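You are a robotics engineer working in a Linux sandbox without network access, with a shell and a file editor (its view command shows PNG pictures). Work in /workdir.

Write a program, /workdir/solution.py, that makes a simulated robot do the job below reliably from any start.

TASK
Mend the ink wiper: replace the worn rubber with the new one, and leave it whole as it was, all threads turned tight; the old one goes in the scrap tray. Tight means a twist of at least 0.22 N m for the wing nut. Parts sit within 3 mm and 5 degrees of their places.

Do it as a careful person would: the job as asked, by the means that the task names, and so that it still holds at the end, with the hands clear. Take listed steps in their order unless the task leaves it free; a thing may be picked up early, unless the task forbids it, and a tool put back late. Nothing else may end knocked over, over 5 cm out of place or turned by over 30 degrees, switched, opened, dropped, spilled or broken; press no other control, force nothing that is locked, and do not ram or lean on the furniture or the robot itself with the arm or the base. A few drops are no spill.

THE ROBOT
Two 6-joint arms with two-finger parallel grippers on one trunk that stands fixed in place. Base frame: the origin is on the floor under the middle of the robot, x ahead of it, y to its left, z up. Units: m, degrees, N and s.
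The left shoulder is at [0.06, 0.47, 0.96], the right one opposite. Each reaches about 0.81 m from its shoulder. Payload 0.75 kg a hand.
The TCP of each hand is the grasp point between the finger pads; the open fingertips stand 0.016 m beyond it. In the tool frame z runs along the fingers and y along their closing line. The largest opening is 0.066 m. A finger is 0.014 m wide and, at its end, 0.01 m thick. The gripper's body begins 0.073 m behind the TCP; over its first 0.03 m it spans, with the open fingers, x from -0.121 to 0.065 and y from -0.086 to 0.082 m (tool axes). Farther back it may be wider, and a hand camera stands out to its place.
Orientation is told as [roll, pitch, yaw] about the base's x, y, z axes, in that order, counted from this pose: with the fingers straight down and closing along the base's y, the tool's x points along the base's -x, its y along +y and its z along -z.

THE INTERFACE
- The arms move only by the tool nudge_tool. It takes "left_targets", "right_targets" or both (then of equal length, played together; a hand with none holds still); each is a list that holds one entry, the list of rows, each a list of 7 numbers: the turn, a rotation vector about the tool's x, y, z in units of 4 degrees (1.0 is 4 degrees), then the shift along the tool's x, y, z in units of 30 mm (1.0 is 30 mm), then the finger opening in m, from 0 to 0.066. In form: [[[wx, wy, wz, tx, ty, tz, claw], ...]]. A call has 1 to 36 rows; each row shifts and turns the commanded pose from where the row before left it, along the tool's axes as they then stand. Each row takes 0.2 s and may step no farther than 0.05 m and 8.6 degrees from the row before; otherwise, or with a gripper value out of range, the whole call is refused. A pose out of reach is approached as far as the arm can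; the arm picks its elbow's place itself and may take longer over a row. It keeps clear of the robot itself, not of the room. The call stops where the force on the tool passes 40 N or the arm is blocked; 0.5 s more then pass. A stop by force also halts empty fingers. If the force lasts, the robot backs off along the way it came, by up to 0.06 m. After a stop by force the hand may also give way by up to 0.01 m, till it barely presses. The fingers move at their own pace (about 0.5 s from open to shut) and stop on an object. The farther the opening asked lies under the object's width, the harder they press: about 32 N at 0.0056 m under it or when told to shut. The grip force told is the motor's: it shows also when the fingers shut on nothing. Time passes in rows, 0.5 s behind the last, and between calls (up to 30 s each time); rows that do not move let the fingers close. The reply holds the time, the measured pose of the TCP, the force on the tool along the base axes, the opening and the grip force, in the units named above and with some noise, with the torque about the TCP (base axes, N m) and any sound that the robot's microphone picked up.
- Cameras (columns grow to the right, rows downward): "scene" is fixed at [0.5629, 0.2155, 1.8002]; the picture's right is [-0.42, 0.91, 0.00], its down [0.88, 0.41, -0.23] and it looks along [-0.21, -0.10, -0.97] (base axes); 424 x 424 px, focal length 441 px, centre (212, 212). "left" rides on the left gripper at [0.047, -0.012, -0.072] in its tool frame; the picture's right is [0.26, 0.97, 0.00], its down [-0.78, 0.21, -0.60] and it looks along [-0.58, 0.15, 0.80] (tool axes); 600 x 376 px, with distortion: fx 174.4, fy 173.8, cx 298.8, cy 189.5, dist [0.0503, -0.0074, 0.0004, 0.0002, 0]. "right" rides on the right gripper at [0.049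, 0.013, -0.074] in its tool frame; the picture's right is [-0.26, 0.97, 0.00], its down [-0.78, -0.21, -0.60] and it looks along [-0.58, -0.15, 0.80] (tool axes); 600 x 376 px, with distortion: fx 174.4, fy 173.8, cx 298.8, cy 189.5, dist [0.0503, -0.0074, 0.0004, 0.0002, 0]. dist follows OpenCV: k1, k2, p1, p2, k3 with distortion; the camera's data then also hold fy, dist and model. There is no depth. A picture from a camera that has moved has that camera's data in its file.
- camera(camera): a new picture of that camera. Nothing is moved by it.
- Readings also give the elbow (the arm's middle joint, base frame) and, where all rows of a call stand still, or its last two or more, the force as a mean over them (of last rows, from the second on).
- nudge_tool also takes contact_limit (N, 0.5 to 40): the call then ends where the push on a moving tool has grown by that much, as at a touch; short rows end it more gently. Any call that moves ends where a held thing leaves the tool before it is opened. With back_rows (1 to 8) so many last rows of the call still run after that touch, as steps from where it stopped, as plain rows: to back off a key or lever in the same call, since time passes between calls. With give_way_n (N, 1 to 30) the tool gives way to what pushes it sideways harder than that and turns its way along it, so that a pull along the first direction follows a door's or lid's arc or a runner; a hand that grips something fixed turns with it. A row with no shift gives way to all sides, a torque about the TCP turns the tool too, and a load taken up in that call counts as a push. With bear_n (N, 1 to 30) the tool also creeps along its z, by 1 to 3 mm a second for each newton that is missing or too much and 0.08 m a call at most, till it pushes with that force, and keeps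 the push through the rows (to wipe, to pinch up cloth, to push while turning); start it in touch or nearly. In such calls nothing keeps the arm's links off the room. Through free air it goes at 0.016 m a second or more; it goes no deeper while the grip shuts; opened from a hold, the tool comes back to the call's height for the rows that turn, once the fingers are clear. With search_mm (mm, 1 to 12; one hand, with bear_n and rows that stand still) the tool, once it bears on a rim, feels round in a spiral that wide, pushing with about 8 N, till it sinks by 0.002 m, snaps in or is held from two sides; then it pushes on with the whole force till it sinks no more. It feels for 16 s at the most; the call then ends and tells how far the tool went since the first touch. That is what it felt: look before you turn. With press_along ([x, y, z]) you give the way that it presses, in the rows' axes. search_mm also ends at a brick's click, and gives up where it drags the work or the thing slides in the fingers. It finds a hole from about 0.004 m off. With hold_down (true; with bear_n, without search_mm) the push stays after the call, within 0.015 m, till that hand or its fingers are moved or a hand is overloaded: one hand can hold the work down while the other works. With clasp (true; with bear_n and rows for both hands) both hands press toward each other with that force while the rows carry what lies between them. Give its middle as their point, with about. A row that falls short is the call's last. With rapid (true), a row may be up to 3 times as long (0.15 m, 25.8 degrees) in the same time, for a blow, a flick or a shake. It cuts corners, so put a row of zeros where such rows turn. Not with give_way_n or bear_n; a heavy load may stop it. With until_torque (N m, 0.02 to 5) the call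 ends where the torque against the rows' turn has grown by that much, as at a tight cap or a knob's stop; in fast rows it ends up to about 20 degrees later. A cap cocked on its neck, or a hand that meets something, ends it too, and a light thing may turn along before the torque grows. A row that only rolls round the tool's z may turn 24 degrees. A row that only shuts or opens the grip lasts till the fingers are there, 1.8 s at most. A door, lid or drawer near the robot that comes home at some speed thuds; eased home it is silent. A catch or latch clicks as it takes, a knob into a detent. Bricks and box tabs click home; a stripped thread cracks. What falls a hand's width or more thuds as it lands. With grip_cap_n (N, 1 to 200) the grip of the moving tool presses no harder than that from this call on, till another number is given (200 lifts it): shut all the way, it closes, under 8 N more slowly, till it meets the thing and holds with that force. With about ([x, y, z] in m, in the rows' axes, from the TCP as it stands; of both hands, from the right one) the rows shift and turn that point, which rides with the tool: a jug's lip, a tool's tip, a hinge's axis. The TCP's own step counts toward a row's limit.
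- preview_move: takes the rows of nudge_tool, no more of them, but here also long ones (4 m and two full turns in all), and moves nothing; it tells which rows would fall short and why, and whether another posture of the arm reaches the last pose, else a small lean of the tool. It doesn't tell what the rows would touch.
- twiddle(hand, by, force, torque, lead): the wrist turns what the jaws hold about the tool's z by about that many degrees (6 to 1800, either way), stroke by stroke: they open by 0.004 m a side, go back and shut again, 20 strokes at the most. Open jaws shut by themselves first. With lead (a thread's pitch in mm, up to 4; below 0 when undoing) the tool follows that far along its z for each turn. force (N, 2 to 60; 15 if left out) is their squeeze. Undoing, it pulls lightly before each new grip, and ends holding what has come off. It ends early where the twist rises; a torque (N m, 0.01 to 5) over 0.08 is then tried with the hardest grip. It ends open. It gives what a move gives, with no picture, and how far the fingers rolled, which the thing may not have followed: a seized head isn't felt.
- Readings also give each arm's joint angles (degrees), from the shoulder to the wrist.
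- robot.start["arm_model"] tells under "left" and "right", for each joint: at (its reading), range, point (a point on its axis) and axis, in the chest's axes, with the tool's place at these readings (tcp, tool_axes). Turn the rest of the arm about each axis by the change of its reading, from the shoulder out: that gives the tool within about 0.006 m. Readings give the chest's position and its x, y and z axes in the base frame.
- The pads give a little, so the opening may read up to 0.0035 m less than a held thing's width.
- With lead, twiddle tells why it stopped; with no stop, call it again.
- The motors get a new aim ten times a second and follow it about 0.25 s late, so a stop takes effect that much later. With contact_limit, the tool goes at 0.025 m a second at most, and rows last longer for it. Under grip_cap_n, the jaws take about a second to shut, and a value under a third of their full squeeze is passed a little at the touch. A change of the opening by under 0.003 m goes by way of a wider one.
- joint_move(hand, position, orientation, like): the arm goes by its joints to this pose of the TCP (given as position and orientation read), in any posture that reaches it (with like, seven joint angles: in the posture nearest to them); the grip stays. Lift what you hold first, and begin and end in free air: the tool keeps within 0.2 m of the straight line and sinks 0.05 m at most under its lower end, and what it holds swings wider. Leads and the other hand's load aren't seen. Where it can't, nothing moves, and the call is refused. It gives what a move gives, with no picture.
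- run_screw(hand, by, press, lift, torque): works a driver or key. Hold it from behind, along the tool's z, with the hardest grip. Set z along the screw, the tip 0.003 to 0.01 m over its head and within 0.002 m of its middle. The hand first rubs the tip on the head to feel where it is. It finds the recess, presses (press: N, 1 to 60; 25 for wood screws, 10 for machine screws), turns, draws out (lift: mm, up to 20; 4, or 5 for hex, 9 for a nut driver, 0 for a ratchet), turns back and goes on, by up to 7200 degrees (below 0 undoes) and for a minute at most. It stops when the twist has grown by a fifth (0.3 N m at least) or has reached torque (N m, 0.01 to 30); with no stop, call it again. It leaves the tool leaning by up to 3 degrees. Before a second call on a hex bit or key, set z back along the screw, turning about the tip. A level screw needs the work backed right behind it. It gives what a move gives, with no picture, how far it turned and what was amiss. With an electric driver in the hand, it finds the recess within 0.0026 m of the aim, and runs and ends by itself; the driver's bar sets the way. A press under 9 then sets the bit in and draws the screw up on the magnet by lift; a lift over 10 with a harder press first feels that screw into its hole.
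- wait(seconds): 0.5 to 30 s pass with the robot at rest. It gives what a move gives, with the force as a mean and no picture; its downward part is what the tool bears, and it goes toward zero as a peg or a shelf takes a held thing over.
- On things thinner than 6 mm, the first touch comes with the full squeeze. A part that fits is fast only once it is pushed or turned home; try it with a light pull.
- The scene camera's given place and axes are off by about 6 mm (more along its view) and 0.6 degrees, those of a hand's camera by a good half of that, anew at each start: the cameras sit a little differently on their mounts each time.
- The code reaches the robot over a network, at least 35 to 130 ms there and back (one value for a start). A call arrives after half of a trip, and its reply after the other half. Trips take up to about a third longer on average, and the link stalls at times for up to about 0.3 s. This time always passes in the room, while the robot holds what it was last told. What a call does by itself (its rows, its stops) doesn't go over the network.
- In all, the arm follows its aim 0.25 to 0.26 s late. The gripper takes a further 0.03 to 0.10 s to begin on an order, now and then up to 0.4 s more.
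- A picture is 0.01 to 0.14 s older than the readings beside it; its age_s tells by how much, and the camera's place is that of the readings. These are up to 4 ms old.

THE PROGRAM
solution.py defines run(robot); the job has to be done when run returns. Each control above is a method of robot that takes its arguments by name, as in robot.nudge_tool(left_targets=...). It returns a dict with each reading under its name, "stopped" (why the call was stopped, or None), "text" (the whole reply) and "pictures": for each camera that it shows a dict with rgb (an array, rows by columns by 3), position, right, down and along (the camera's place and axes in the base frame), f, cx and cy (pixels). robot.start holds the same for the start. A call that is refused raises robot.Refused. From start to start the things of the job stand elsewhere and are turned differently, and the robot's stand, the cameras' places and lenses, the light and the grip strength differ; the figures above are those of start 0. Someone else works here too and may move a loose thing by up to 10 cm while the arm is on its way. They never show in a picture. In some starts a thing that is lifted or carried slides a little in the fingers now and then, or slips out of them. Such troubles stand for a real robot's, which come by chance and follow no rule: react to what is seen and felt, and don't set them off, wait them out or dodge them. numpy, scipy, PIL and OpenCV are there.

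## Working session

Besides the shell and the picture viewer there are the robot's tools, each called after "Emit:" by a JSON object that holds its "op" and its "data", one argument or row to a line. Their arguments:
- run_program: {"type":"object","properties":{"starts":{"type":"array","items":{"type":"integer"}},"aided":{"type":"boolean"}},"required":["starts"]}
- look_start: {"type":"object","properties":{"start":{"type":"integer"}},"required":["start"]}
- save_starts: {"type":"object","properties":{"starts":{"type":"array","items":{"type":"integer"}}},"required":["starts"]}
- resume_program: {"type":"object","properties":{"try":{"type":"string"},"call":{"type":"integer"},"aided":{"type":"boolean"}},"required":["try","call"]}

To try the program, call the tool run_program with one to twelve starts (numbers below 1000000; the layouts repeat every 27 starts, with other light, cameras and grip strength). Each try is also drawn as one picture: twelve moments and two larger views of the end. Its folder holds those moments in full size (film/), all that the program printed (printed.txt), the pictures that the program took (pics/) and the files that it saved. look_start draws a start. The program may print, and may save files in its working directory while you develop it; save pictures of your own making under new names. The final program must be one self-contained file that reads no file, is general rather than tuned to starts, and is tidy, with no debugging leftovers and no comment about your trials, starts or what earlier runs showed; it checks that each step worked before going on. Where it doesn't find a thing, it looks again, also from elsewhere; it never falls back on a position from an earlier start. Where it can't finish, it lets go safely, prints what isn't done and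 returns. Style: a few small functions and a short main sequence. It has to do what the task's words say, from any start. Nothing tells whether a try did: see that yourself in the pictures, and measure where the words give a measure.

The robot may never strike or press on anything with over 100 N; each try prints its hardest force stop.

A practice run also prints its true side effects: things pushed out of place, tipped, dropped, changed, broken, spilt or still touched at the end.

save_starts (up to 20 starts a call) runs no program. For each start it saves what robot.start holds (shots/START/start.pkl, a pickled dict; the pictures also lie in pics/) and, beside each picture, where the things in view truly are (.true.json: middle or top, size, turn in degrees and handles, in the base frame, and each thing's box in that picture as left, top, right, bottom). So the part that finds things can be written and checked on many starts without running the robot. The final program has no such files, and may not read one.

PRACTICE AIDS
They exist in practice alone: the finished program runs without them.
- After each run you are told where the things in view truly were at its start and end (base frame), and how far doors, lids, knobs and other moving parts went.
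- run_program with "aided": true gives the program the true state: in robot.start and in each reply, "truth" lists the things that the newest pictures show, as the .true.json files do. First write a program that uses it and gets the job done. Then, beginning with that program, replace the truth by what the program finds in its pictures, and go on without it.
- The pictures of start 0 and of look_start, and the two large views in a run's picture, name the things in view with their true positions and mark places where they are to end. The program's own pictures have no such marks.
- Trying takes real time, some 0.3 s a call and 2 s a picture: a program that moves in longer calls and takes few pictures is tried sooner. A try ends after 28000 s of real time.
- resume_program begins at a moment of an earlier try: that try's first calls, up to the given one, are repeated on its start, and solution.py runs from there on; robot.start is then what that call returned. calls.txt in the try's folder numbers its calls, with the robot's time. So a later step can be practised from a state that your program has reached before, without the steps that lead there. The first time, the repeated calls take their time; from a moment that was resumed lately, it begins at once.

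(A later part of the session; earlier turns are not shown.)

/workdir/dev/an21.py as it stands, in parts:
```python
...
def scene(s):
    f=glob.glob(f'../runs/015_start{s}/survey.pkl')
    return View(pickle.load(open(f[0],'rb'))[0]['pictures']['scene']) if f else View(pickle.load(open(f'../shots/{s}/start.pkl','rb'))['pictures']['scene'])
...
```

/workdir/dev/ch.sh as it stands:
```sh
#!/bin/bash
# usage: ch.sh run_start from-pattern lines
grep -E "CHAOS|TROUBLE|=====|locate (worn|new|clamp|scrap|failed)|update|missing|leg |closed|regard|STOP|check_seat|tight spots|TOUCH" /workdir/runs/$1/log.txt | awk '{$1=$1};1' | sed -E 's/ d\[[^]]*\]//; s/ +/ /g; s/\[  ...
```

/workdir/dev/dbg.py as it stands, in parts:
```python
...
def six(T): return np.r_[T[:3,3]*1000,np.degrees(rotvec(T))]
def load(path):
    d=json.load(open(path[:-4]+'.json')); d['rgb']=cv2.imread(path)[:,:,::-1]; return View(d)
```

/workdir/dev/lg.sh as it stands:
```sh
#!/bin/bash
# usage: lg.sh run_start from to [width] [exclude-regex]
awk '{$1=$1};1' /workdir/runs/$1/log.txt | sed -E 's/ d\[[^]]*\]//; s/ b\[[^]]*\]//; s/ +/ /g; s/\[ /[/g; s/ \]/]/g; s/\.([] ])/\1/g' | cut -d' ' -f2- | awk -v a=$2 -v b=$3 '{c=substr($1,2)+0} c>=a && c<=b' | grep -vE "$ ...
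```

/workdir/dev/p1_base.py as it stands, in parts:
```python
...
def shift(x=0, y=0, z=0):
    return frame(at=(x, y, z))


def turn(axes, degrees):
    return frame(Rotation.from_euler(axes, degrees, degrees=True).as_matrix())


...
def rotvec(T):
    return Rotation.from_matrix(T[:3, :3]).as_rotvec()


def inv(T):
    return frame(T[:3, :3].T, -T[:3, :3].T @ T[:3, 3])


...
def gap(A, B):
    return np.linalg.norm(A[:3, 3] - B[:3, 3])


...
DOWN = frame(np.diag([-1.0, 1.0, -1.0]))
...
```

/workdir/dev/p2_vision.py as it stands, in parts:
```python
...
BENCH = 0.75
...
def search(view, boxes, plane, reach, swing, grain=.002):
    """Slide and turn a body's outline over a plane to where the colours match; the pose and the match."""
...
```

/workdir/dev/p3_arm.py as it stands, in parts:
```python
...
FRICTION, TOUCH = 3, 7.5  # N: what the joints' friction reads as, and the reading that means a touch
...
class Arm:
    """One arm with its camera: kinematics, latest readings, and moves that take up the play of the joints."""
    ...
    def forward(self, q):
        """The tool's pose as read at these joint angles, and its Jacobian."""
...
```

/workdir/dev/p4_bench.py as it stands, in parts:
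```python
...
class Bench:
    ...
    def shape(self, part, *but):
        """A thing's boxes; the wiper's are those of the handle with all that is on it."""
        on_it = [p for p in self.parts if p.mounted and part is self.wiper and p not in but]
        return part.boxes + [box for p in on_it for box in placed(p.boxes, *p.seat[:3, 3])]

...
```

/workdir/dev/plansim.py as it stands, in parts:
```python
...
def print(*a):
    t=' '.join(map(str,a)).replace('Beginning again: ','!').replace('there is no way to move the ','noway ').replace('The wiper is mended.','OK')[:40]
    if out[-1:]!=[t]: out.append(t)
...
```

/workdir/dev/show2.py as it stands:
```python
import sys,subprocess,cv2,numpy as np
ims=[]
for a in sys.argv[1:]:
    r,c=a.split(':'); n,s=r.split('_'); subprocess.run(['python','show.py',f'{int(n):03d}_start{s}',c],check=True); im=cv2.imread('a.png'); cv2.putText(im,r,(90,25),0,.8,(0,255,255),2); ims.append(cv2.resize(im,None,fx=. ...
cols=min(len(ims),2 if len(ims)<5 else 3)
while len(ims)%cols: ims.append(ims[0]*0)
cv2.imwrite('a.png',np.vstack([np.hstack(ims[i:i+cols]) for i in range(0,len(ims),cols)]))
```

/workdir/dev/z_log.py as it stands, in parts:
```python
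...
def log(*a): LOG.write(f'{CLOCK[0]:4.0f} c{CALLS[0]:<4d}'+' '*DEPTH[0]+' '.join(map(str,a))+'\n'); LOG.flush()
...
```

View /workdir/dev/a.png

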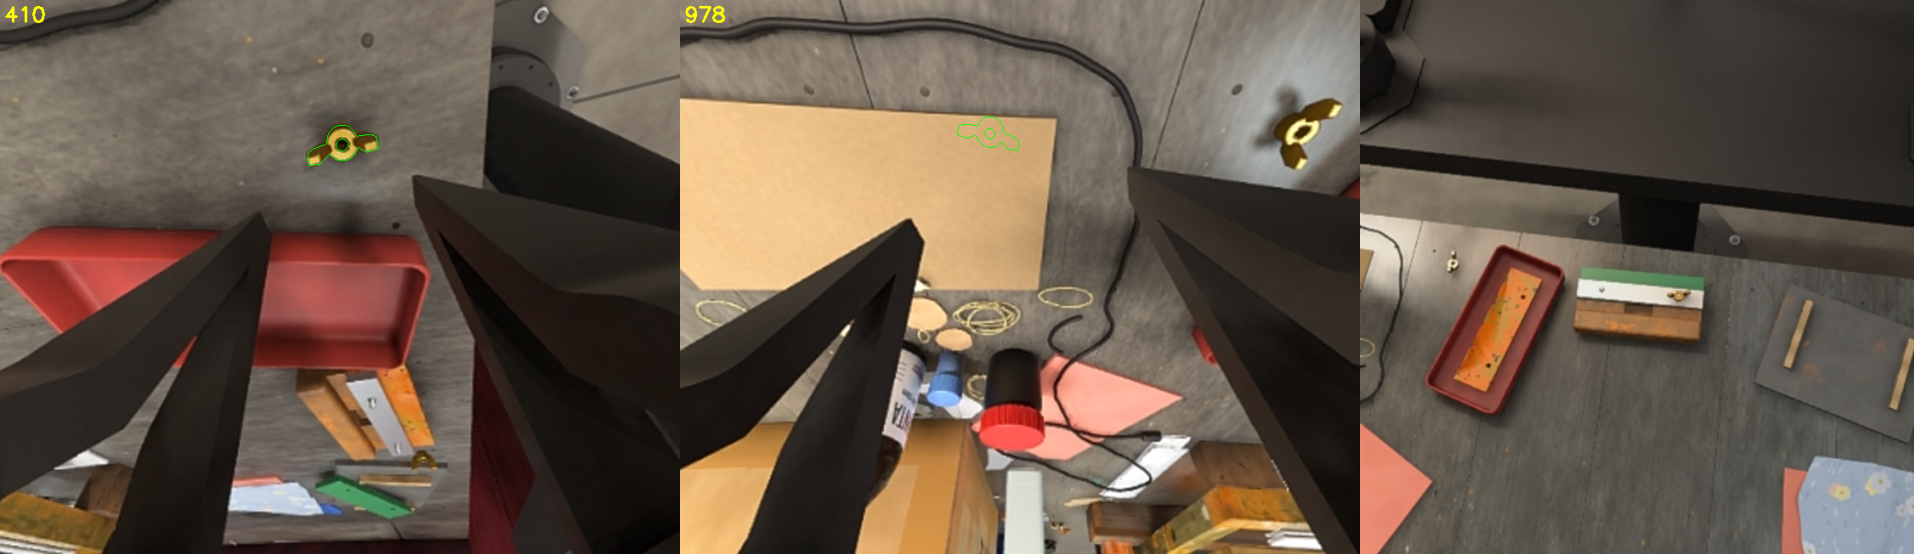

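```bash
cd /workdir/dev; grep -E "=====|TROUBLE" ../runs/029_start79/log.txt | awk '{$1=$1};1' | cut -c1-110 | sed -n 6,10p;  c=$(grep "TROUBLE" ../runs/029_start79/log.txt | head -1 | awk '{print substr($2,2)}'); ./lg.sh 029_start79 $((c-75)) $((c+30)) 175 "^c[0-9]+ (survey|let_go|approach)" | tail -n 46
```

```text
671 c595 ===== fit clamp bar
743 c665 ===== fasten wing nut0
906 c812 TROUBLE a wing nut is not on its stud
970 c873 TROUBLE the wiper is not where it was
978 c878 TROUBLE the wing nut met something on its way down
c738 creep 44.7>62.8 of 60.7 [-0.3 0 -0] tilt0.2
c739 run_down wing nut0
c739 examine wing nut0
c741 locate wiper [3.4 2.4 -5.2 1.8 -1.8 -1.2] s0.97 n501 k2
c743 locate wiper [-0.6 0.1 0.4 -0.4 0.2 0.2] s0.96 n222 k2
c743 size_up -> [30.9 -36.9] fit z 28.9 s0.73 true [-54.8 0.6 41 -35]t0 [249.7 -18 9 89]t0
c745 locate wiper [0 0.2 -0.5 0.7 0.2 0.1] s0.98 n204 k2
c745 size_up -> [30.9 -35.8] fit z 29.6 s0.63 true [-54.8 0.6 41 -35]t0 [249.7 -18 9 89]t0
c748 locate wiper [0.3 0.3 -0.1 0.2 -0 -0] s0.99 n201 k2
c748 size_up -> [30.9 -35.8] fit z 29.9 s0.64 true [-54.8 0.6 41 -35]t0 [249.7 -18 9 89]t0
c756 creep 78.7>51.9 of 52.9 [0.8 -0.7 -0.3] tilt1.2
c760 wind -> False roll -159 z 30.4 w32.4 T0.04 F[3.7, -5.9, 6.1]
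c769 wind -> False roll -158 z 29.9 w32.6 T0.06 F[0.1, -0.9, 7.6]
c773 locate wiper [-2.3 -1.8 -2 2.1 -0.1 -0.9] s0.89 n153 k2
c773 size_up -> [32.4 -32.8] fit z 33.4 s0.59 true [-54.4 -0.3 40 -32]t0 [251.4 -11.6 9 90]t0
c778 wind -> False roll -158 z 31.9 w32.6 T0.03 F[1.3, -2.8, 4.9]
c787 wind -> False roll -157 z 31.4 w32.4 T0.04 F[-0.5, -0.7, 8.3]
c791 locate wiper [-3.7 -2.9 -1.4 1.9 -0.3 -2.9] s0.87 n145 k2
c791 size_up -> [35.1 -28.7] fit z 36.1 s0.39 true [-55.2 -0.2 39 -27]t0 [254.8 5.6 9 93]t0
c793 creep 54.8>57.1 of 57.1 [0.9 -0.7 0.1] tilt5.6
c800 wind -> False roll -156 z 34.6 w32.7 T0.04 F[-3.0, 3.9, 2.0]
c808 wind -> False roll -155 z 34.1 w32.4 T0.01 F[-0.8, 0.9, 3.7]
c812 locate wiper [-3.9 -4.5 -0.6 0.7 -0.3 -5] s0.86 n153 k4
c812 TROUBLE a wing nut is not on its stud
c812 free_hands
c821 creep 54.6>79.8 of 78.6 [0.2 0 0] tilt0.3
c828 missing scrap tray
c828 examine wing nut0
c830 locate wing nut0 [4.5 -1.3 27 0 0 1.7] s0.84 n326 k5 [372.6 69.8 777 -117.1] wing[380 90 788]y-117.0t0 wing[375 -223 759]y1.0t0
c830 leg left g0.0 [376 73.1 784.1 -34.7] True
c830 take left wing nut0 g0.0
c832 locate wing nut0 [-0.6 -3.4 0 0 0 -1.1] s0.68 n308 k1 [369.9 71.8 777 -118.2] wing[380 90 788]y-117.0t0 wing[375 -223 759]y1.0t0
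c834 locate wing nut0 [-1.5 2.9 0 0 0 -0.6] s0.57 n446 k1 [373.2 71.8 777 -118.8] wing[380 90 788]y-117.0t0 wing[375 -223 759]y1.0t0
```

```bash
cd /workdir/dev; python show.py 029_start79 748 773 791 812; python -c "
import cv2; a=cv2.imread('a.png'); cv2.imwrite('a.png',cv2.resize(a,None,fx=.8,fy=.8,interpolation=cv2.INTER_AREA))"; python - <<'E'
import pickle,numpy as np
np.set_printoptions(suppress=True,precision=1,linewidth=200)
exec(open('/workdir/dev/dbg.py').read())
S=pickle.load(open('/workdir/runs/029_start79/shots.pkl','rb'))
for s in S:
    if 735<s['call']<815:
        w=[t for t in s['truth'] if t['name']=='wiper handle']
        print(s['call'],s['side'],six(s['tool']@DOWN),[(t['centre'],t['yaw'],t['tilt']) for t in w])
E
```

```text
741 left [359.34  82.22 861.82  -0.09   0.01 -52.15] [([0.408, 0.028, 0.767], -88.0, 0)]
743 left [378.66  62.2  851.94  -0.15  -0.62 -52.6 ] [([0.408, 0.028, 0.767], -88.0, 0)]
745 left [376.07  62.36 828.23  -0.18  -0.05 -35.46] [([0.408, 0.028, 0.767], -88.0, 0)]
748 left [377.16  64.29 828.66  -0.3    0.79 -33.24] [([0.408, 0.028, 0.767], -88.0, 0)]
773 left [374.79  64.76 802.44   0.48   0.51 -31.65] [([0.406, 0.029, 0.767], -89.0, 0)]
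791 left [373.74  70.14 803.01   1.46   3.32 -30.26] [([0.402, 0.031, 0.767], -92.0, 0)]
812 left [374.65  72.89 803.68   2.38   4.97 -28.13] [([0.397, 0.033, 0.767], -97.0, 0)]
```

View /workdir/dev/a.png

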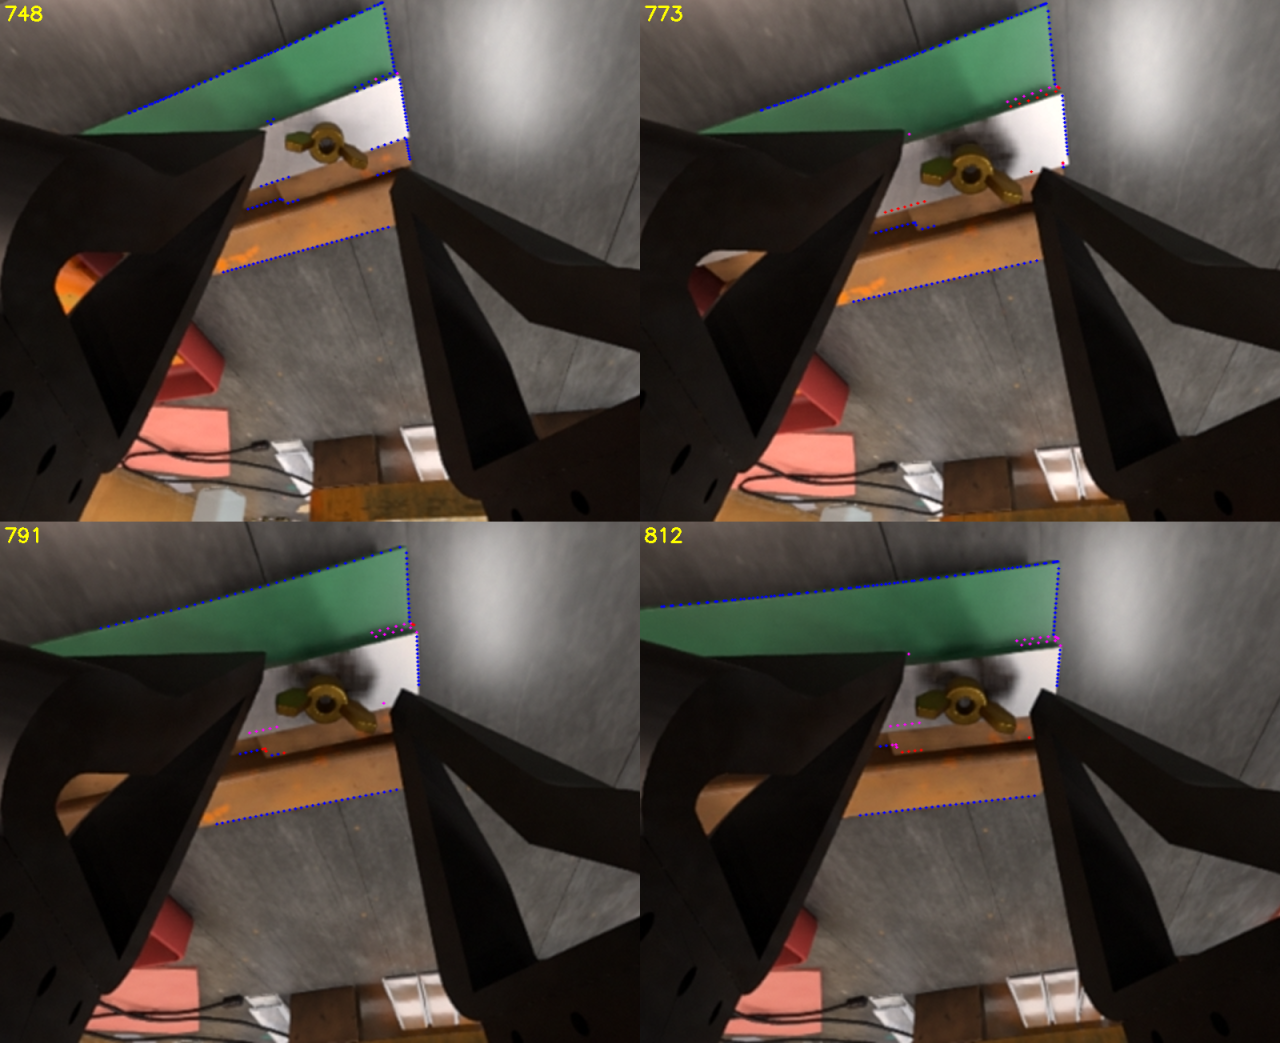

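```bash
cd /workdir/dev; c=$(grep "TROUBLE" ../runs/029_start75/log.txt | head -1 | awk '{print substr($2,2)}'); ./lg.sh 029_start75 $((c-14)) $((c+260)) 165 "^c[0-9]+ ?(survey|let_go|approach|creep|examine|free_h|release|take|lay|check_seat -> F)" | head -n 64
```

```text
c607 closed w49.2 [6.9 -10.9 17.4]
c612 regard [-0.6 -0 -0.3 -0.5 0.1 -0.2] s0.97 n120 k4 rel [294.5 65 30.9 -7.8 -6.9 -72.4] true [304.6 60 34 -73]t10
c612 leg right g0.0 [412.2 -322.8 758 -163.6] True
c612 scrap right
c612 leg right g0.0 [412.2 -322.8 758 -163.6] True
c615 locate failed scrap tray s0.41 n171 k4
c615 TROUBLE the scrap tray is not where it was
c618 update wiper [381.7 -2.3 750 -87]
c618 missing scrap tray
c618 leg right g0.0 [412.2 -322.8 758 -163.6] True
c618 scrap right
c618 leg right g0.0 [412.2 -322.8 758 -163.6] True
c620 locate failed scrap tray s0.47 n190 k4
c620 TROUBLE the scrap tray is not where it was
c622 tight spots
c625 missing scrap tray
c625 leg right g0.0 [412.2 -322.8 758 -163.6] True
c625 scrap right
c625 leg right g0.0 [412.2 -322.8 758 -163.6] True
c627 locate scrap tray [-40 7.5 -1.9 -0.6 0 -1] s0.79 n217 k4 [449.4 -307.8 748.1 -164.6] scrap[462 -297 765]y-73.0t0
c627 regard [-0.2 0.1 -0 0.3 0.1 0] s0.97 n114 k4 rel [234.4 -8.1 88.9 0.9 -0.7 -76.7] true [216.2 35.5 92 -73]t1
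c627 leg right g0.0 [452.5 -318.9 758 -164.6] True
c645 locate worn rubber [-0.1 -1.7 0 -0.9 0.1 0.1] s0.96 n140 k4 [452.2 -317 754 -164.7] worn[460 -302 758]y-163.0t0
c645 ===== fit new rubber
c649 missing scrap tray
c651 locate new rubber [31 -17.1 -3.3 -2.4 1 -1.3] s0.92 n255 k4 [427.5 204.6 758.7 -117.3] new[425 224 768]y-116.0t4
c651 leg left g0.0 [381.7 -2.3 760 -87] True
c653 locate new rubber [-1.6 0.8 -0.7 1.2 -0.1 -0.2] s0.99 n181 k4 [428.9 205.7 757.9 -117.5] new[425 224 768]y-116.0t4
c655 locate new rubber [-1.3 0 0.5 -0.7 0.1 -0] s0.98 n169 k4 [429.5 206.9 758.4 -117.5] new[425 224 768]y-116.0t4
c668 closed w49.2 [-7.1 -12.1 16.6]
c673 regard [-0.9 -0 -0.1 -0.5 0.2 0.1] s0.95 n149 k4 rel [-207.1 58.4 18.1 -2.2 1.6 -30.4] true [-230 81.1 28 -27]t4
c673 leg left g0.0 [381.7 -2.3 760 -87] True
c673 seat left
c677 locate failed wiper s0.30 n44 k4
c677 TROUBLE the wiper is not where it was
c688 missing scrap tray
c688 leg left g0.0 [381.7 -2.3 760 -87] True
c688 seat left
c690 locate wiper [23.9 20 5.5 0.4 -3 179.8] s0.58 n54 k4
c690 regard [0.2 0 -0.1 0.3 -0 -0] s0.93 n134 k4 rel [20.7 61.7 54.6 -1.9 1.9 -179.5] true [-15.5 -14.5 67 3]t2
c694 locate wiper [-17.3 -12.1 3.5 0.3 -0 -4.7] s0.54 n46 k4
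c694 regard [-0.1 -0 0 -0.1 0 -0] s0.98 n154 k4 rel [54.8 -1.1 51.5 -0.8 0.4 4.5] true [-34.7 64.9 68 -178]t4
c694 TROUBLE the left arm cannot reach [0.4 -0 0.8]
c704 tight spots
c707 missing wiper scrap tray
c707 tight spots
c709 tight spots
c712 missing wiper scrap tray
c712 tight spots
c714 tight spots
c717 missing wiper scrap tray
c717 tight spots
c719 tight spots
c722 missing wiper scrap tray
c722 tight spots
c724 tight spots
c758 END real 966
```

```bash
cd /workdir/dev; grep -E "update (scrap|wiper)|wiper_leg" ../runs/029_start75/log.txt | awk '{$1=$1};1' | sed -E 's/ +/ /g' | cut -c1-120; python show.py 029_start75 615 677; cat > scn.py <<'E'
import cv2,numpy as np,glob,sys
def scenes(run): return sorted(glob.glob(f'/workdir/runs/{run}/pics/*scene.png'),key=lambda p:int(p.split('/')[-1].split('_')[0]))
if __name__=='__main__':
    a=cv2.imread('/workdir/dev/a.png'); fs=scenes(sys.argv[1]); print([f.split('/')[-1][:-10] for f in fs])
    bs=[cv2.resize(cv2.imread(fs[int(k)]),(a.shape[0],a.shape[0])) for k in sys.argv[2:]]
    im=np.hstack([a,*bs]); k=min(1,1900/im.shape[1]); cv2.imwrite('/workdir/dev/a.png',cv2.resize(im,None,fx=k,fy=k,interpolation=cv2.INTER_AREA))
E
python scn.py 029_start75 2 -8
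```

```text
10 c5 update wiper [ 506.5 -46.1 750. -104. ]
10 c5 update scrap tray [ 486. -280. 750. -164.] scrap[ 462. -297. 765.]y-73.0t0
10 c6 wiper_leg right g0.8 [ -0.1 -123.7 0. 0. 0. 0. ]
23 c16 wiper_leg right g0.4 [ -12.9 -106.9 0. 0. 0. 0. ]
67 c61 update wiper [ 488.6 -37.2 750. -105.3]
67 c61 wiper_leg right g0.8 [ 12.3 -121. 0. 0. 0. 8. ]
73 c63 wiper_leg right g0.4 [ -18.6 -110.2 0. 0. 0. 16. ]
349 c311 update wiper [387.2 7.7 750. -90.7]
553 c485 update wiper [380.8 -1.1 750. -87.1]
614 c541 update wiper [381.2 -0.9 750. -90.9]
696 c618 update wiper [381.7 -2.3 750. -87. ]
['000', '006', '007', '072', '349', '531', '589', '668', '675', '699', '739', '758', '763', '768', '773']
```

View /workdir/dev/a.png

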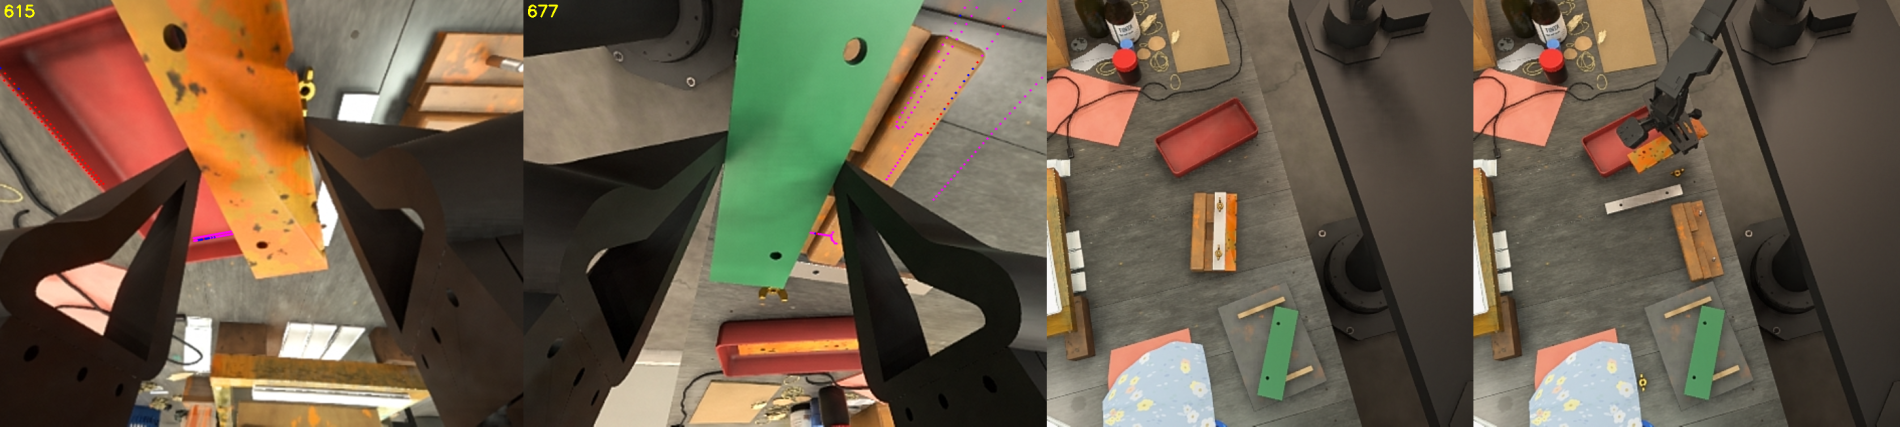

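```bash
cd /workdir/dev; cat > an50.py <<'E'
exec(open('/workdir/dev/dbg.py').read())
np.set_printoptions(precision=0)
class R: pass
for run in sorted(glob.glob('/workdir/runs/029_*')):
    S=pickle.load(open(run+'/shots.pkl','rb')); Z=pickle.load(open(run+'/sends.pkl','rb'))
    st=pickle.load(open(sorted(glob.glob(run+'/state*.pkl'))[0],'rb')); r=R(); r.start=st['start']; arms={s:Arm(r,s) for s in ('left','right')}
    out={'left':[],'right':[]}
    for s in S:
        w=[t for t in s['truth'] or [] if t['name']=='wiper handle']
        f=[k for k,x in enumerate(s['fits']) if x[1]=='wiper' and x[0]=='locate' and k<len(s['found'])]
        if not w or not f or w[0]['tilt'] or w[0]['centre'][2]>.768: continue
        w=w[0]; W=shift(*w['centre'][:2],BENCH)@turn('z',w['yaw'])@shift(y=-.02375)
        boxes,seen,vp=s['found'][f[0]]; tool=vp@inv(s['mount']); true=W@inv(seen)@tool
        z=[x for x in Z if x['side']==s['side'] and x['call']<=s['call']][-1]; read=arms[s['side']].forward(z['q'])[0]
        if gap(true,read)<.06: out[s['side']].append(np.r_[(true[:3,3]-read[:3,3])*1000,(tool[:3,3]-read[:3,3])*1000,np.degrees(rotvec(true@inv(read)))])
    for k,o in out.items():
        o=np.array(o)
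        if len(o): print(run[-2:],k[0],len(o),'true-read',o[:,:3].mean(0),'sd',o[:,:3].std(0),'| used offset first',o[min(2,len(o)-1),3:5],'last',o[-1,3:5],'| rot',o[:,6:].mean(0).round(0),'sd',o[:,6:].std(0).round(1).tolist())
E
python an50.py
```

```text
55 l 52 true-read [ 2.  7. -1.] sd [1. 1. 1.] | used offset first [-9.  4.] last [-7.  0.] | rot [-0.  3.  3.] sd [0.3, 0.3, 0.4]
55 r 35 true-read [ 1. -5.  0.] sd [1. 1. 1.] | used offset first [-10.  -8.] last [-9. -4.] | rot [ 0.  3. -1.] sd [0.5, 0.5, 0.4]
57 l 72 true-read [ 1. -0. -4.] sd [0. 1. 1.] | used offset first [-3. -8.] last [ -7. -11.] | rot [ 4. -3. -4.] sd [0.3, 0.3, 0.4]
57 r 13 true-read [ 2. -0. -2.] sd [1. 0. 1.] | used offset first [-1. -6.] last [ 0. -6.] | rot [-3. -3.  2.] sd [0.3, 0.4, 0.5]
58 l 46 true-read [-2. -3.  1.] sd [1. 1. 1.] | used offset first [ -4. -20.] last [ -1. -22.] | rot [-1. -0. -1.] sd [0.4, 0.5, 0.4]
58 r 29 true-read [-1.  2. -1.] sd [1. 1. 1.] | used offset first [ -7. -14.] last [ -3. -12.] | rot [ 2.  1. -1.] sd [0.3, 0.4, 0.3]
64 l 82 true-read [ 1.  0. -1.] sd [1. 1. 1.] | used offset first [-12. -10.] last [-7. -9.] | rot [ 0.  1. -0.] sd [0.3, 0.5, 0.3]
64 r 3 true-read [ 0.  1. -5.] sd [1. 1. 2.] | used offset first [-13. -11.] last [-13. -11.] | rot [-2. -2.  2.] sd [0.5, 0.5, 0.4]
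68 l 39 true-read [1. 5. 1.] sd [2. 1. 1.] | used offset first [ -3. -16.] last [  2. -16.] | rot [-2.  3.  1.] sd [0.4, 0.6, 0.4]
68 r 36 true-read [-0. -1. -0.] sd [1. 1. 0.] | used offset first [ -4. -21.] last [ -7. -16.] | rot [-0. -0.  5.] sd [0.3, 0.6, 0.3]
70 l 40 true-read [-1.  1. -0.] sd [1. 0. 0.] | used offset first [ 6. -4.] last [ 8. -6.] | rot [-2.  2.  3.] sd [0.2, 0.2, 0.3]
70 r 39 true-read [ 4. -5. -5.] sd [1. 1. 1.] | used offset first [10. -9.] last [12. -7.] | rot [-4. -1.  0.] sd [0.4, 0.5, 0.4]
71 l 53 true-read [ 3.  3. -2.] sd [1. 1. 1.] | used offset first [-3. -4.] last [-4. -8.] | rot [ 4. -2. -1.] sd [0.4, 0.6, 0.5]
71 r 32 true-read [ 1. -5.  0.] sd [1. 1. 1.] | used offset first [ -5. -10.] last [-3. -7.] | rot [ 0.  2. -3.] sd [0.5, 0.6, 0.4]
74 l 73 true-read [0. 2. 1.] sd [1. 1. 1.] | used offset first [14.  7.] last [12. 11.] | rot [-1.  1.  4.] sd [0.4, 0.5, 0.4]
74 r 3 true-read [ 2. -2.  1.] sd [1. 0. 1.] | used offset first [19.  1.] last [19.  1.] | rot [-0.  2. -2.] sd [0.6, 0.2, 0.4]
75 r 16 true-read [-2. 11. -2.] sd [1. 1. 1.] | used offset first [-8. -2.] last [-10.  -2.] | rot [ 1. -4.  2.] sd [0.5, 0.6, 0.4]
77 l 8 true-read [-1. -2. -1.] sd [1. 1. 1.] | used offset first [-10. -13.] last [-10. -13.] | rot [ 0. -1. -4.] sd [0.4, 0.2, 0.7]
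77 r 78 true-read [ 1. -2. -1.] sd [1. 1. 1.] | used offset first [ -7. -13.] last [ -6. -14.] | rot [-2.  0.  4.] sd [0.5, 0.5, 0.5]
78 l 50 true-read [-5. -7.  2.] sd [1. 1. 1.] | used offset first [-4. 11.] last [-0.  9.] | rot [-4. -0.  0.] sd [0.4, 0.7, 0.4]
78 r 13 true-read [-3.  6.  1.] sd [1. 0. 0.] | used offset first [-3. 25.] last [-3. 25.] | rot [ 2. -0. -1.] sd [0.2, 0.2, 0.3]
79 l 40 true-read [ 3.  4. -1.] sd [1. 1. 1.] | used offset first [ -5. -12.] last [  0. -14.] | rot [ 3.  0. -3.] sd [0.2, 1.1, 0.4]
79 r 13 true-read [-0.  3. -2.] sd [1. 1. 0.] | used offset first [-10. -13.] last [ -8. -14.] | rot [ 0. -1. -2.] sd [0.2, 0.4, 0.3]
```

```bash
cd /workdir/dev; python - <<'E'
import glob,re
for f in sorted(glob.glob('/workdir/runs/02[6-9]_*/log.txt')):
    L=open(f).read().split('\n'); out=[]; per=[]
    for i,l in enumerate(L):
        m=re.search(r'creep ([\d.]+)>([\d.]+) of (8\.0|16\.0) TOUCH',l)
        if m and 'wing' in L[i-1]: out.append(round(float(m[2])-float(m[3])-8,1))
        if 'start_nut' in l:
            for j in range(i,min(i+14,len(L))):
                if 'TOUCH' in L[j] and 'regard' in L[j+2]:
                    m=re.search(r'rel \[\s*(\S+)\s+(\S+)\s+(\S+)',L[j+2]); per.append(round(float(m[3])-32,1)); break
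    print(f.split('/')[-2][1:],'ground',out[:6],'perch',per[:4])
E
```

```text
26_start0 ground [-3.2, -4.6] perch [-2.8, -1.6]
26_start12 ground [] perch []
26_start15 ground [1.5, 0.6] perch [-1.2, -0.8]
26_start2 ground [] perch []
26_start26 ground [1.1, 0.2] perch [-0.1, -1.2]
26_start5 ground [] perch []
26_start7 ground [] perch []
26_start8 ground [0.9, 1.2] perch [0.2, 0.5]
27_start29 ground [6.5, -0.5] perch [5.8, 0.4]
27_start32 ground [7.7, -0.4, -0.1, 8.6, 6.7] perch [7.5]
27_start34 ground [] perch []
27_start36 ground [0.9, -0.1] perch [-0.3, 1.6]
27_start38 ground [0.2, -1.7] perch [-0.3, 1.5]
27_start39 ground [-0.6, 0.3, 0.1, -0.2, 0.1] perch [2.5]
27_start45 ground [-1.5, -2.1] perch [0.6, 0.0]
27_start49 ground [3.0, -1.1, 3.8] perch []
28_start32 ground [-2.8, -0.5] perch [-1.9, -1.3]
28_start33 ground [-0.7, 1.9, -0.2] perch [-0.3, 0.9, 1.9, 0.2]
28_start34 ground [-1.2, 0.1] perch [-0.9, -1.2]
28_start38 ground [] perch []
28_start39 ground [-0.8, -0.9] perch [-0.5, -0.4]
28_start40 ground [] perch []
28_start46 ground [] perch []
28_start49 ground [] perch []
29_start55 ground [-1.2, 0.6] perch [-1.7, -0.4]
29_start57 ground [6.1, 6.1, 5.3, 5.7, 5.7, 5.5] perch [9.7, 7.7, 7.9, 8.1]
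29_start58 ground [-0.2, 1.2] perch [0.6, -1.8]
29_start64 ground [1.6, -0.5] perch [0.0, -0.4]
29_start68 ground [1.6, -1.0] perch [-0.7, -0.3]
29_start70 ground [-0.9, -2.3] perch [-1.9, 0.3]
29_start71 ground [-0.8, 0.3, 0.7] perch [1.6, -2.0, -0.1]
29_start74 ground [0.2, 1.5] perch [-0.8, 0.4]
29_start75 ground [] perch []
29_start77 ground [0.8, -0.6] perch [0.6, -0.1]
29_start78 ground [1.7, 4.1] perch [0.7]
29_start79 ground [-0.9, 20.3] perch [-0.2]
```

```bash
cd /workdir/dev; c=$(grep "TROUBLE" ../runs/029_start71/log.txt | head -1 | awk '{print substr($2,2)}'); ./lg.sh 029_start71 $((c-25)) $((c+60)) 165 "^c[0-9]+ ?(survey|let_go|approach|examine|free_h|release|missing)" | head -n 30; echo; c=$(grep "TROUBLE" ../runs/029_start77/log.txt | head -1 | awk '{print substr($2,2)}'); ./lg.sh 029_start77 $((c-25)) $((c+60)) 165 "^c[0-9]+ ?(survey|let_go|approach|examine|free_h|release|missing|creep)" | head -n 26
```

```text
c579 locate new rubber [-4.6 -0.8 -0.1 -1.3 0.4 0.3] s1.00 n167 k4 [434.5 549.1 749 -30.4] new[427 538 754]y-33.0t0
c581 locate new rubber [-2.9 -0.8 0.8 -0.1 0.1 0.4] s0.97 n163 k4 [431.5 549.9 749.6 -30] new[427 538 754]y-33.0t0
c592 creep 36.6>15.8 of 15.2 [-0.1 0.6 -0.1] tilt0.8
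c595 closed w49.2 [-6.8 -10.8 17.5]
c599 creep 16.0>26.0 of 26.0 [-0.2 -0.6 0.1] tilt0.2
c600 regard [-1.7 0.3 0.6 0.6 0.2 0.2] s0.95 n146 k4 rel [-468.4 303.5 10.4 5.1 -1.8 33.6] true [-475.2 278.3 14 33]t1
c600 leg left g0.0 [366.3 -2.6 760 -63.7] True
c600 seat left
c602 STOP stopped in row 3 (left hand): the held thing left the tool; the commanded pose is now the measured one
c602 TROUBLE the left arm was stopped: stopped in row 3 (left hand): the held thing left the tool; the commanded pose is now the measured one
c612 locate new rubber [0.5 7.9 -0.3 6.7 -3.6 -0.5] s1.00 n227 k4 [434.4 549.6 749.7 -31.3] new[423 540 754]y-34.0t0
c612 check_seat -> False [-464.8 305.8 -0.3 7.5 -1.6 32.3] true [-477.1 273.8 4 32]t0
c612 leg left g0.3 [366.3 -2.6 760 -63.7] True
c612 take left new rubber g0.3
c615 locate new rubber [-4.4 -1.6 -0.7 -2.8 0.6 0.2] s1.00 n152 k4 [430 550.5 748.5 -31.1] new[423 540 754]y-34.0t0
c617 locate new rubber [-2.6 -1.2 0.4 -0.2 0 0.5] s1.00 n157 k4 [427.1 550.8 748.7 -30.7] new[423 540 754]y-34.0t0
c628 creep 35.7>15.0 of 15.2 [0.2 -0.1 -0.2] tilt0.6
c630 closed w49.2 [8.2 -11.9 16.4]
c634 creep 14.7>25.1 of 24.7 [-0.7 -0.4 0.1] tilt0.3
c635 regard [-1.7 -0.1 0.7 0.1 0.2 0.2] s0.99 n134 k4 rel [-469.9 299.6 9.4 4.7 -1.9 33] true [-477.6 275.2 14 32]t0
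c635 leg left g0.3 [366.3 -2.6 760 -63.7] True
c635 seat left
c639 locate wiper [-1 -3 -0.7 -0.1 0.1 -1.6] s0.95 n141 k2
c639 regard [0.2 0 -0.2 -0.3 0.2 0] s0.99 n135 k4 rel [4 -43.1 56.7 -0.3 -0.4 1.6] true [3.3 -42.9 60 1]t1
c641 locate wiper [-0.4 0 -0.3 0.2 0 -0] s0.95 n132 k2
c641 regard [-0 0 0 0.1 -0.1 -0] s1.00 n136 k4 rel [0.3 -45.4 48.9 -0.1 0.2 -0.2] true [-0.7 -45.4 52 -1]t1
c643 locate wiper [1.8 0.3 0.4 0 -0 -0.2] s0.89 n58 k2
c643 regard [-0.1 0.1 0.2 0.6 0.1 -0] s0.99 n134 k4 rel [-2.3 0.2 49.1 0.5 0.1 0.2] true [-2.5 0.2 52 0]t1
c649 creep 65.2>51.2 of 52.1 [0.1 0.3 0] tilt0.3
c650 locate wiper [-0.2 0.8 0.4 0 -0 0.7] s0.86 n71 k2

c546 closed w49.4 [-13 -11.4 19.5]
c551 regard [0.1 0.7 0.5 0.8 -0.3 -0.3] s0.96 n148 k4 rel [-89.9 219.3 22.9 -3.4 -3.3 -46.4] true [-95.5 219.8 29 -46]t4
c551 leg left g0.8 [387.9 -73.2 760 -39.5] True
c551 seat left
c555 locate wiper [-2.4 -1.7 -2 -0.3 -0.6 -0.3] s0.84 n124 k2
c555 regard [0 0 0 0 0 0] s0.41 n59 k4 rel [2.4 -43.6 55.3 0.5 0.9 0.3] true [0.7 -43.5 52 1]t9
c555 TROUBLE the new rubber does not sit in the fingers as it should
c566 leg left g0.8 [384.9 -73 760 -39.8] True
c566 seat left
c568 locate wiper [0.1 0.6 0.1 0 0 0] s0.83 n121 k2
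c568 regard [0 0 0 0 0 0] s0.41 n51 k4 rel [-0.2 -45.5 50.1 0.1 0.2 -0] true [-2 -44.7 47 0]t9
c568 TROUBLE the new rubber does not sit in the fingers as it should
c576 leg left g0.8 [412.1 386.5 750 0] False
c576 lay left
c592 locate new rubber [-0.8 -1.9 -0.8 -0.5 -0.1 0.5] s1.00 n165 k4 [411.4 384.6 749.2 0] new[421 387 754]y-1.0t0
c598 locate new rubber [0.3 0.9 0.8 0.3 0.2 0.1] s1.00 n212 k4 [411.8 385.5 749.9 0.1] new[421 387 754]y-1.0t0
c598 check_seat -> False [-272.7 369 -0.1 -0.2 -0 39.8] true [-284 364.5 4 40]t0
c598 leg left g0.8 [385.3 -72.6 760 -39.8] True
c598 take left new rubber g0.8
c601 locate new rubber [0.5 -0.5 -0.9 -0.4 -0.8 -0] s1.00 n177 k4 [412.3 385 749.1 0.1] new[421 387 754]y-1.0t0
c603 locate new rubber [-0.4 0.5 0 0 0.1 0] s1.00 n167 k4 [411.9 385.5 749.1 0.1] new[421 387 754]y-1.0t0
```

```bash
cd /workdir/dev; X="^c[0-9]+ ?(survey|let_go|approach|examine|free_h|release|missing|creep.*[^H] \[|take|lay|scrap|seat|check_seat -> F)"; ./lg.sh 028_start49 575 760 150 "$X" | grep -vE "creep [^T]*$" | head -n 60
```

```text
c579 regard [1 -0 0.3 -1 0.3 0.3] s0.97 n120 k4 rel [1.9 -0.8 40.1 -1.4 -0 0.3] true [-0.7 -0.5 44 0]t1
c579 leg right g0.0 [488.5 -210.3 758 -24] True
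c579 leg right g0.0 [488.5 -210.3 758 -24] True
c581 CHAOS drop worn rubber [118.1 71.1 82.4 -0.8 -0.3 34.2]
c585 TROUBLE dropped on purpose
c595 locate worn rubber [-5.3 5.2 22.2 9.1 11.3 3.9] s0.91 n197 k4 [480.8 -84.3 772.2 -34.7] worn[468 -95 775]y-32.0t14
c595 leg right g0.0 [488.5 -210.3 758 -24] True
c597 locate worn rubber [-2.9 -2.3 -4.7 -2.3 1.6 0.9] s0.97 n173 k4 [476.8 -83.4 767.8 -33.5] worn[468 -95 775]y-32.0t14
c599 locate worn rubber [-2.3 0.1 0.6 0.5 -0.6 0.5] s0.96 n135 k4 [475.1 -82.3 768.9 -33.1] worn[468 -95 775]y-32.0t14
c625 closed w49.0 [-6.4 -11 19.9]
c630 regard [0.5 0.4 -0.1 -0.1 0.2 0.2] s0.96 n119 k4 rel [108.6 68.8 29.1 3.1 14.1 39.5] true [113.2 72.5 35 40]t14
c630 leg right g0.0 [488.5 -210.3 758 -24] True
c630 leg right g0.0 [488.5 -210.3 758 -24] True
c632 CHAOS drop worn rubber [113.6 69.9 67.6 2.5 12.9 40.4]
c636 TROUBLE dropped on purpose
c646 locate worn rubber [1.9 1 21.8 8.1 11.6 3.2] s0.96 n201 k4 [481.4 -88.2 771.8 -28.4] worn[470 -98 774]y-26.0t14
c646 leg right g0.0 [488.5 -210.3 758 -24] True
c648 locate worn rubber [-2.4 -0.5 -4.2 1.6 -0.7 0.4] s0.93 n128 k4 [478.6 -86.7 768.1 -28.1] worn[470 -98 774]y-26.0t14
c650 locate worn rubber [-1.3 -0 -1 -1.4 0.5 0.7] s0.95 n132 k4 [477.3 -85.8 767.4 -27.3] worn[470 -98 774]y-26.0t14
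c665 closed w49.0 [7.2 -12.3 15.4]
c671 regard [-0.5 -0.3 0.5 -0.3 0.4 0.2] s0.95 n116 k4 rel [112 67.8 27.5 3.5 14 45.2] true [115.6 71.8 34 45]t14
c671 leg right g0.0 [488.5 -210.3 758 -24] True
c671 leg right g0.0 [488.5 -210.3 758 -24] True
c673 CHAOS drop worn rubber [122 72.2 79.3 2.4 11.3 46.2]
c677 TROUBLE dropped on purpose
c687 locate worn rubber [-12.2 -6.3 14.4 17.8 5.6 17.5] s0.98 n216 k4 [469.7 -96.3 764.4 -8.3] worn[462 -108 764]y-6.0t21
c687 leg right g1.1 [488.5 -210.3 758 -24] True
c689 locate worn rubber [-6.5 2.8 -6 1.3 -0.5 1.5] s0.94 n153 k4 [463.6 -90.9 759.9 -7] worn[462 -108 764]y-6.0t21
c691 locate worn rubber [-1.6 1.7 -0.4 0.7 0.5 0.5] s0.93 n145 k4 [462.2 -89 760.2 -6.4] worn[462 -108 764]y-6.0t21
c701 creep 49.8>28.5 of 24.6 TOUCH [-0.3 -1.2 0.1] tilt0.5
c703 closed w0.2 [4.8 -2.4 28.6]
c703 TROUBLE the fingers did not close on the worn rubber
c721 locate worn rubber [9.2 -14 7.5 -4.5 -3.3 -4.7] s0.97 n191 k4 [469.8 -105.7 762 -11.6] worn[461 -117 763]y-10.0t21
c721 leg right g2.0 [488.5 -210.3 758 -24] True
c723 locate worn rubber [-6.4 4.5 -2.5 2.9 0.6 0.8] s0.95 n158 k4 [464.5 -99.4 760.9 -10.7] worn[461 -117 763]y-10.0t21
c725 locate worn rubber [-2.2 1.4 -1.2 0.6 0.6 0.4] s0.93 n149 k4 [462.7 -97.3 760.2 -10.1] worn[461 -117 763]y-10.0t21
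c738 creep 50.4>28.1 of 24.2 TOUCH [-0.7 -1.2 -0.3] tilt0.9
c740 closed w0.0 [48.8 -4.5 27]
c740 TROUBLE the fingers did not close on the worn rubber
c758 locate worn rubber [7.7 -10.7 1.1 -19.1 2.9 -3.6] s0.97 n173 k4 [468.4 -109 757.5 -13.1] worn[460 -119 760]y-12.0t5
c758 leg right g1.6 [488.5 -210.3 758 -24] True
c760 locate worn rubber [0.6 2.6 -0.5 2.3 -0.3 0.7] s0.97 n204 k4 [469.5 -106.6 757 -12.5] worn[460 -119 760]y-12.0t5
```

```bash
cd /workdir/dev; python show2.py 28_46:532 28_46:536 28_46:581; cp a.png b.png; ./ch.sh 028_start40 795 900 150 | grep -v missing | head -12
```

```text
c796 regard [0.9 -0.6 0 -0.8 -0.5 0.2] s0.98 n145 k4 rel [-111.6 -33.9 35.3 20.9 -2.4 33.1] true [-111 -38.4 36 32]t20
c796 leg left g0.0 [409.4 28.6 760 -108] True
c800 regard [0.2 -0.1 -0.1 -0.1 0.1 0.1] s0.98 n151 k4 rel [0.7 -47.8 55.7 -1.2 0 0.1] true [0.3 -46.7 59 0]t1
c802 regard [-0 -0 0 0 -0 -0] s0.98 n151 k4 rel [-0.2 -44.8 53.1 -0.4 0.1 0.2] true [-0.3 -44.8 56 0]t0
c803 CHAOS drop new rubber [-1.4 -9.8 48.9 -0.3 0.1 0.2]
c807 TROUBLE dropped on purpose
c825 locate new rubber [2.3 8.6 31.1 56.7 0.2 -0.3] s0.82 n159 k52 [412 29.5 781.1 -98.1] new[396 36 773]y-109.0t57
c825 check_seat -> False [0.4 -2.2 31.1 56.7 0.4 -0.1] true [-0.1 0.5 23 -1]t57
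c825 leg left g7.6 [414.2 29.2 760 -108.1] True
c827 locate new rubber [0.2 2.4 -1.5 1 0.7 -0.3] s0.77 n177 k52 [414.4 28.6 782.3 -97.7] new[396 36 773]y-109.0t57
c829 locate new rubber [1 0.8 -0.6 -0.6 0.3 -0.2] s0.76 n165 k52 [415 27.3 782.6 -98] new[396 36 773]y-109.0t57
c840 creep 52.0>35.7 of 28.9 TOUCH [0.3 0.5 0.3] tilt1.3 b[0.19, -0.09]
```

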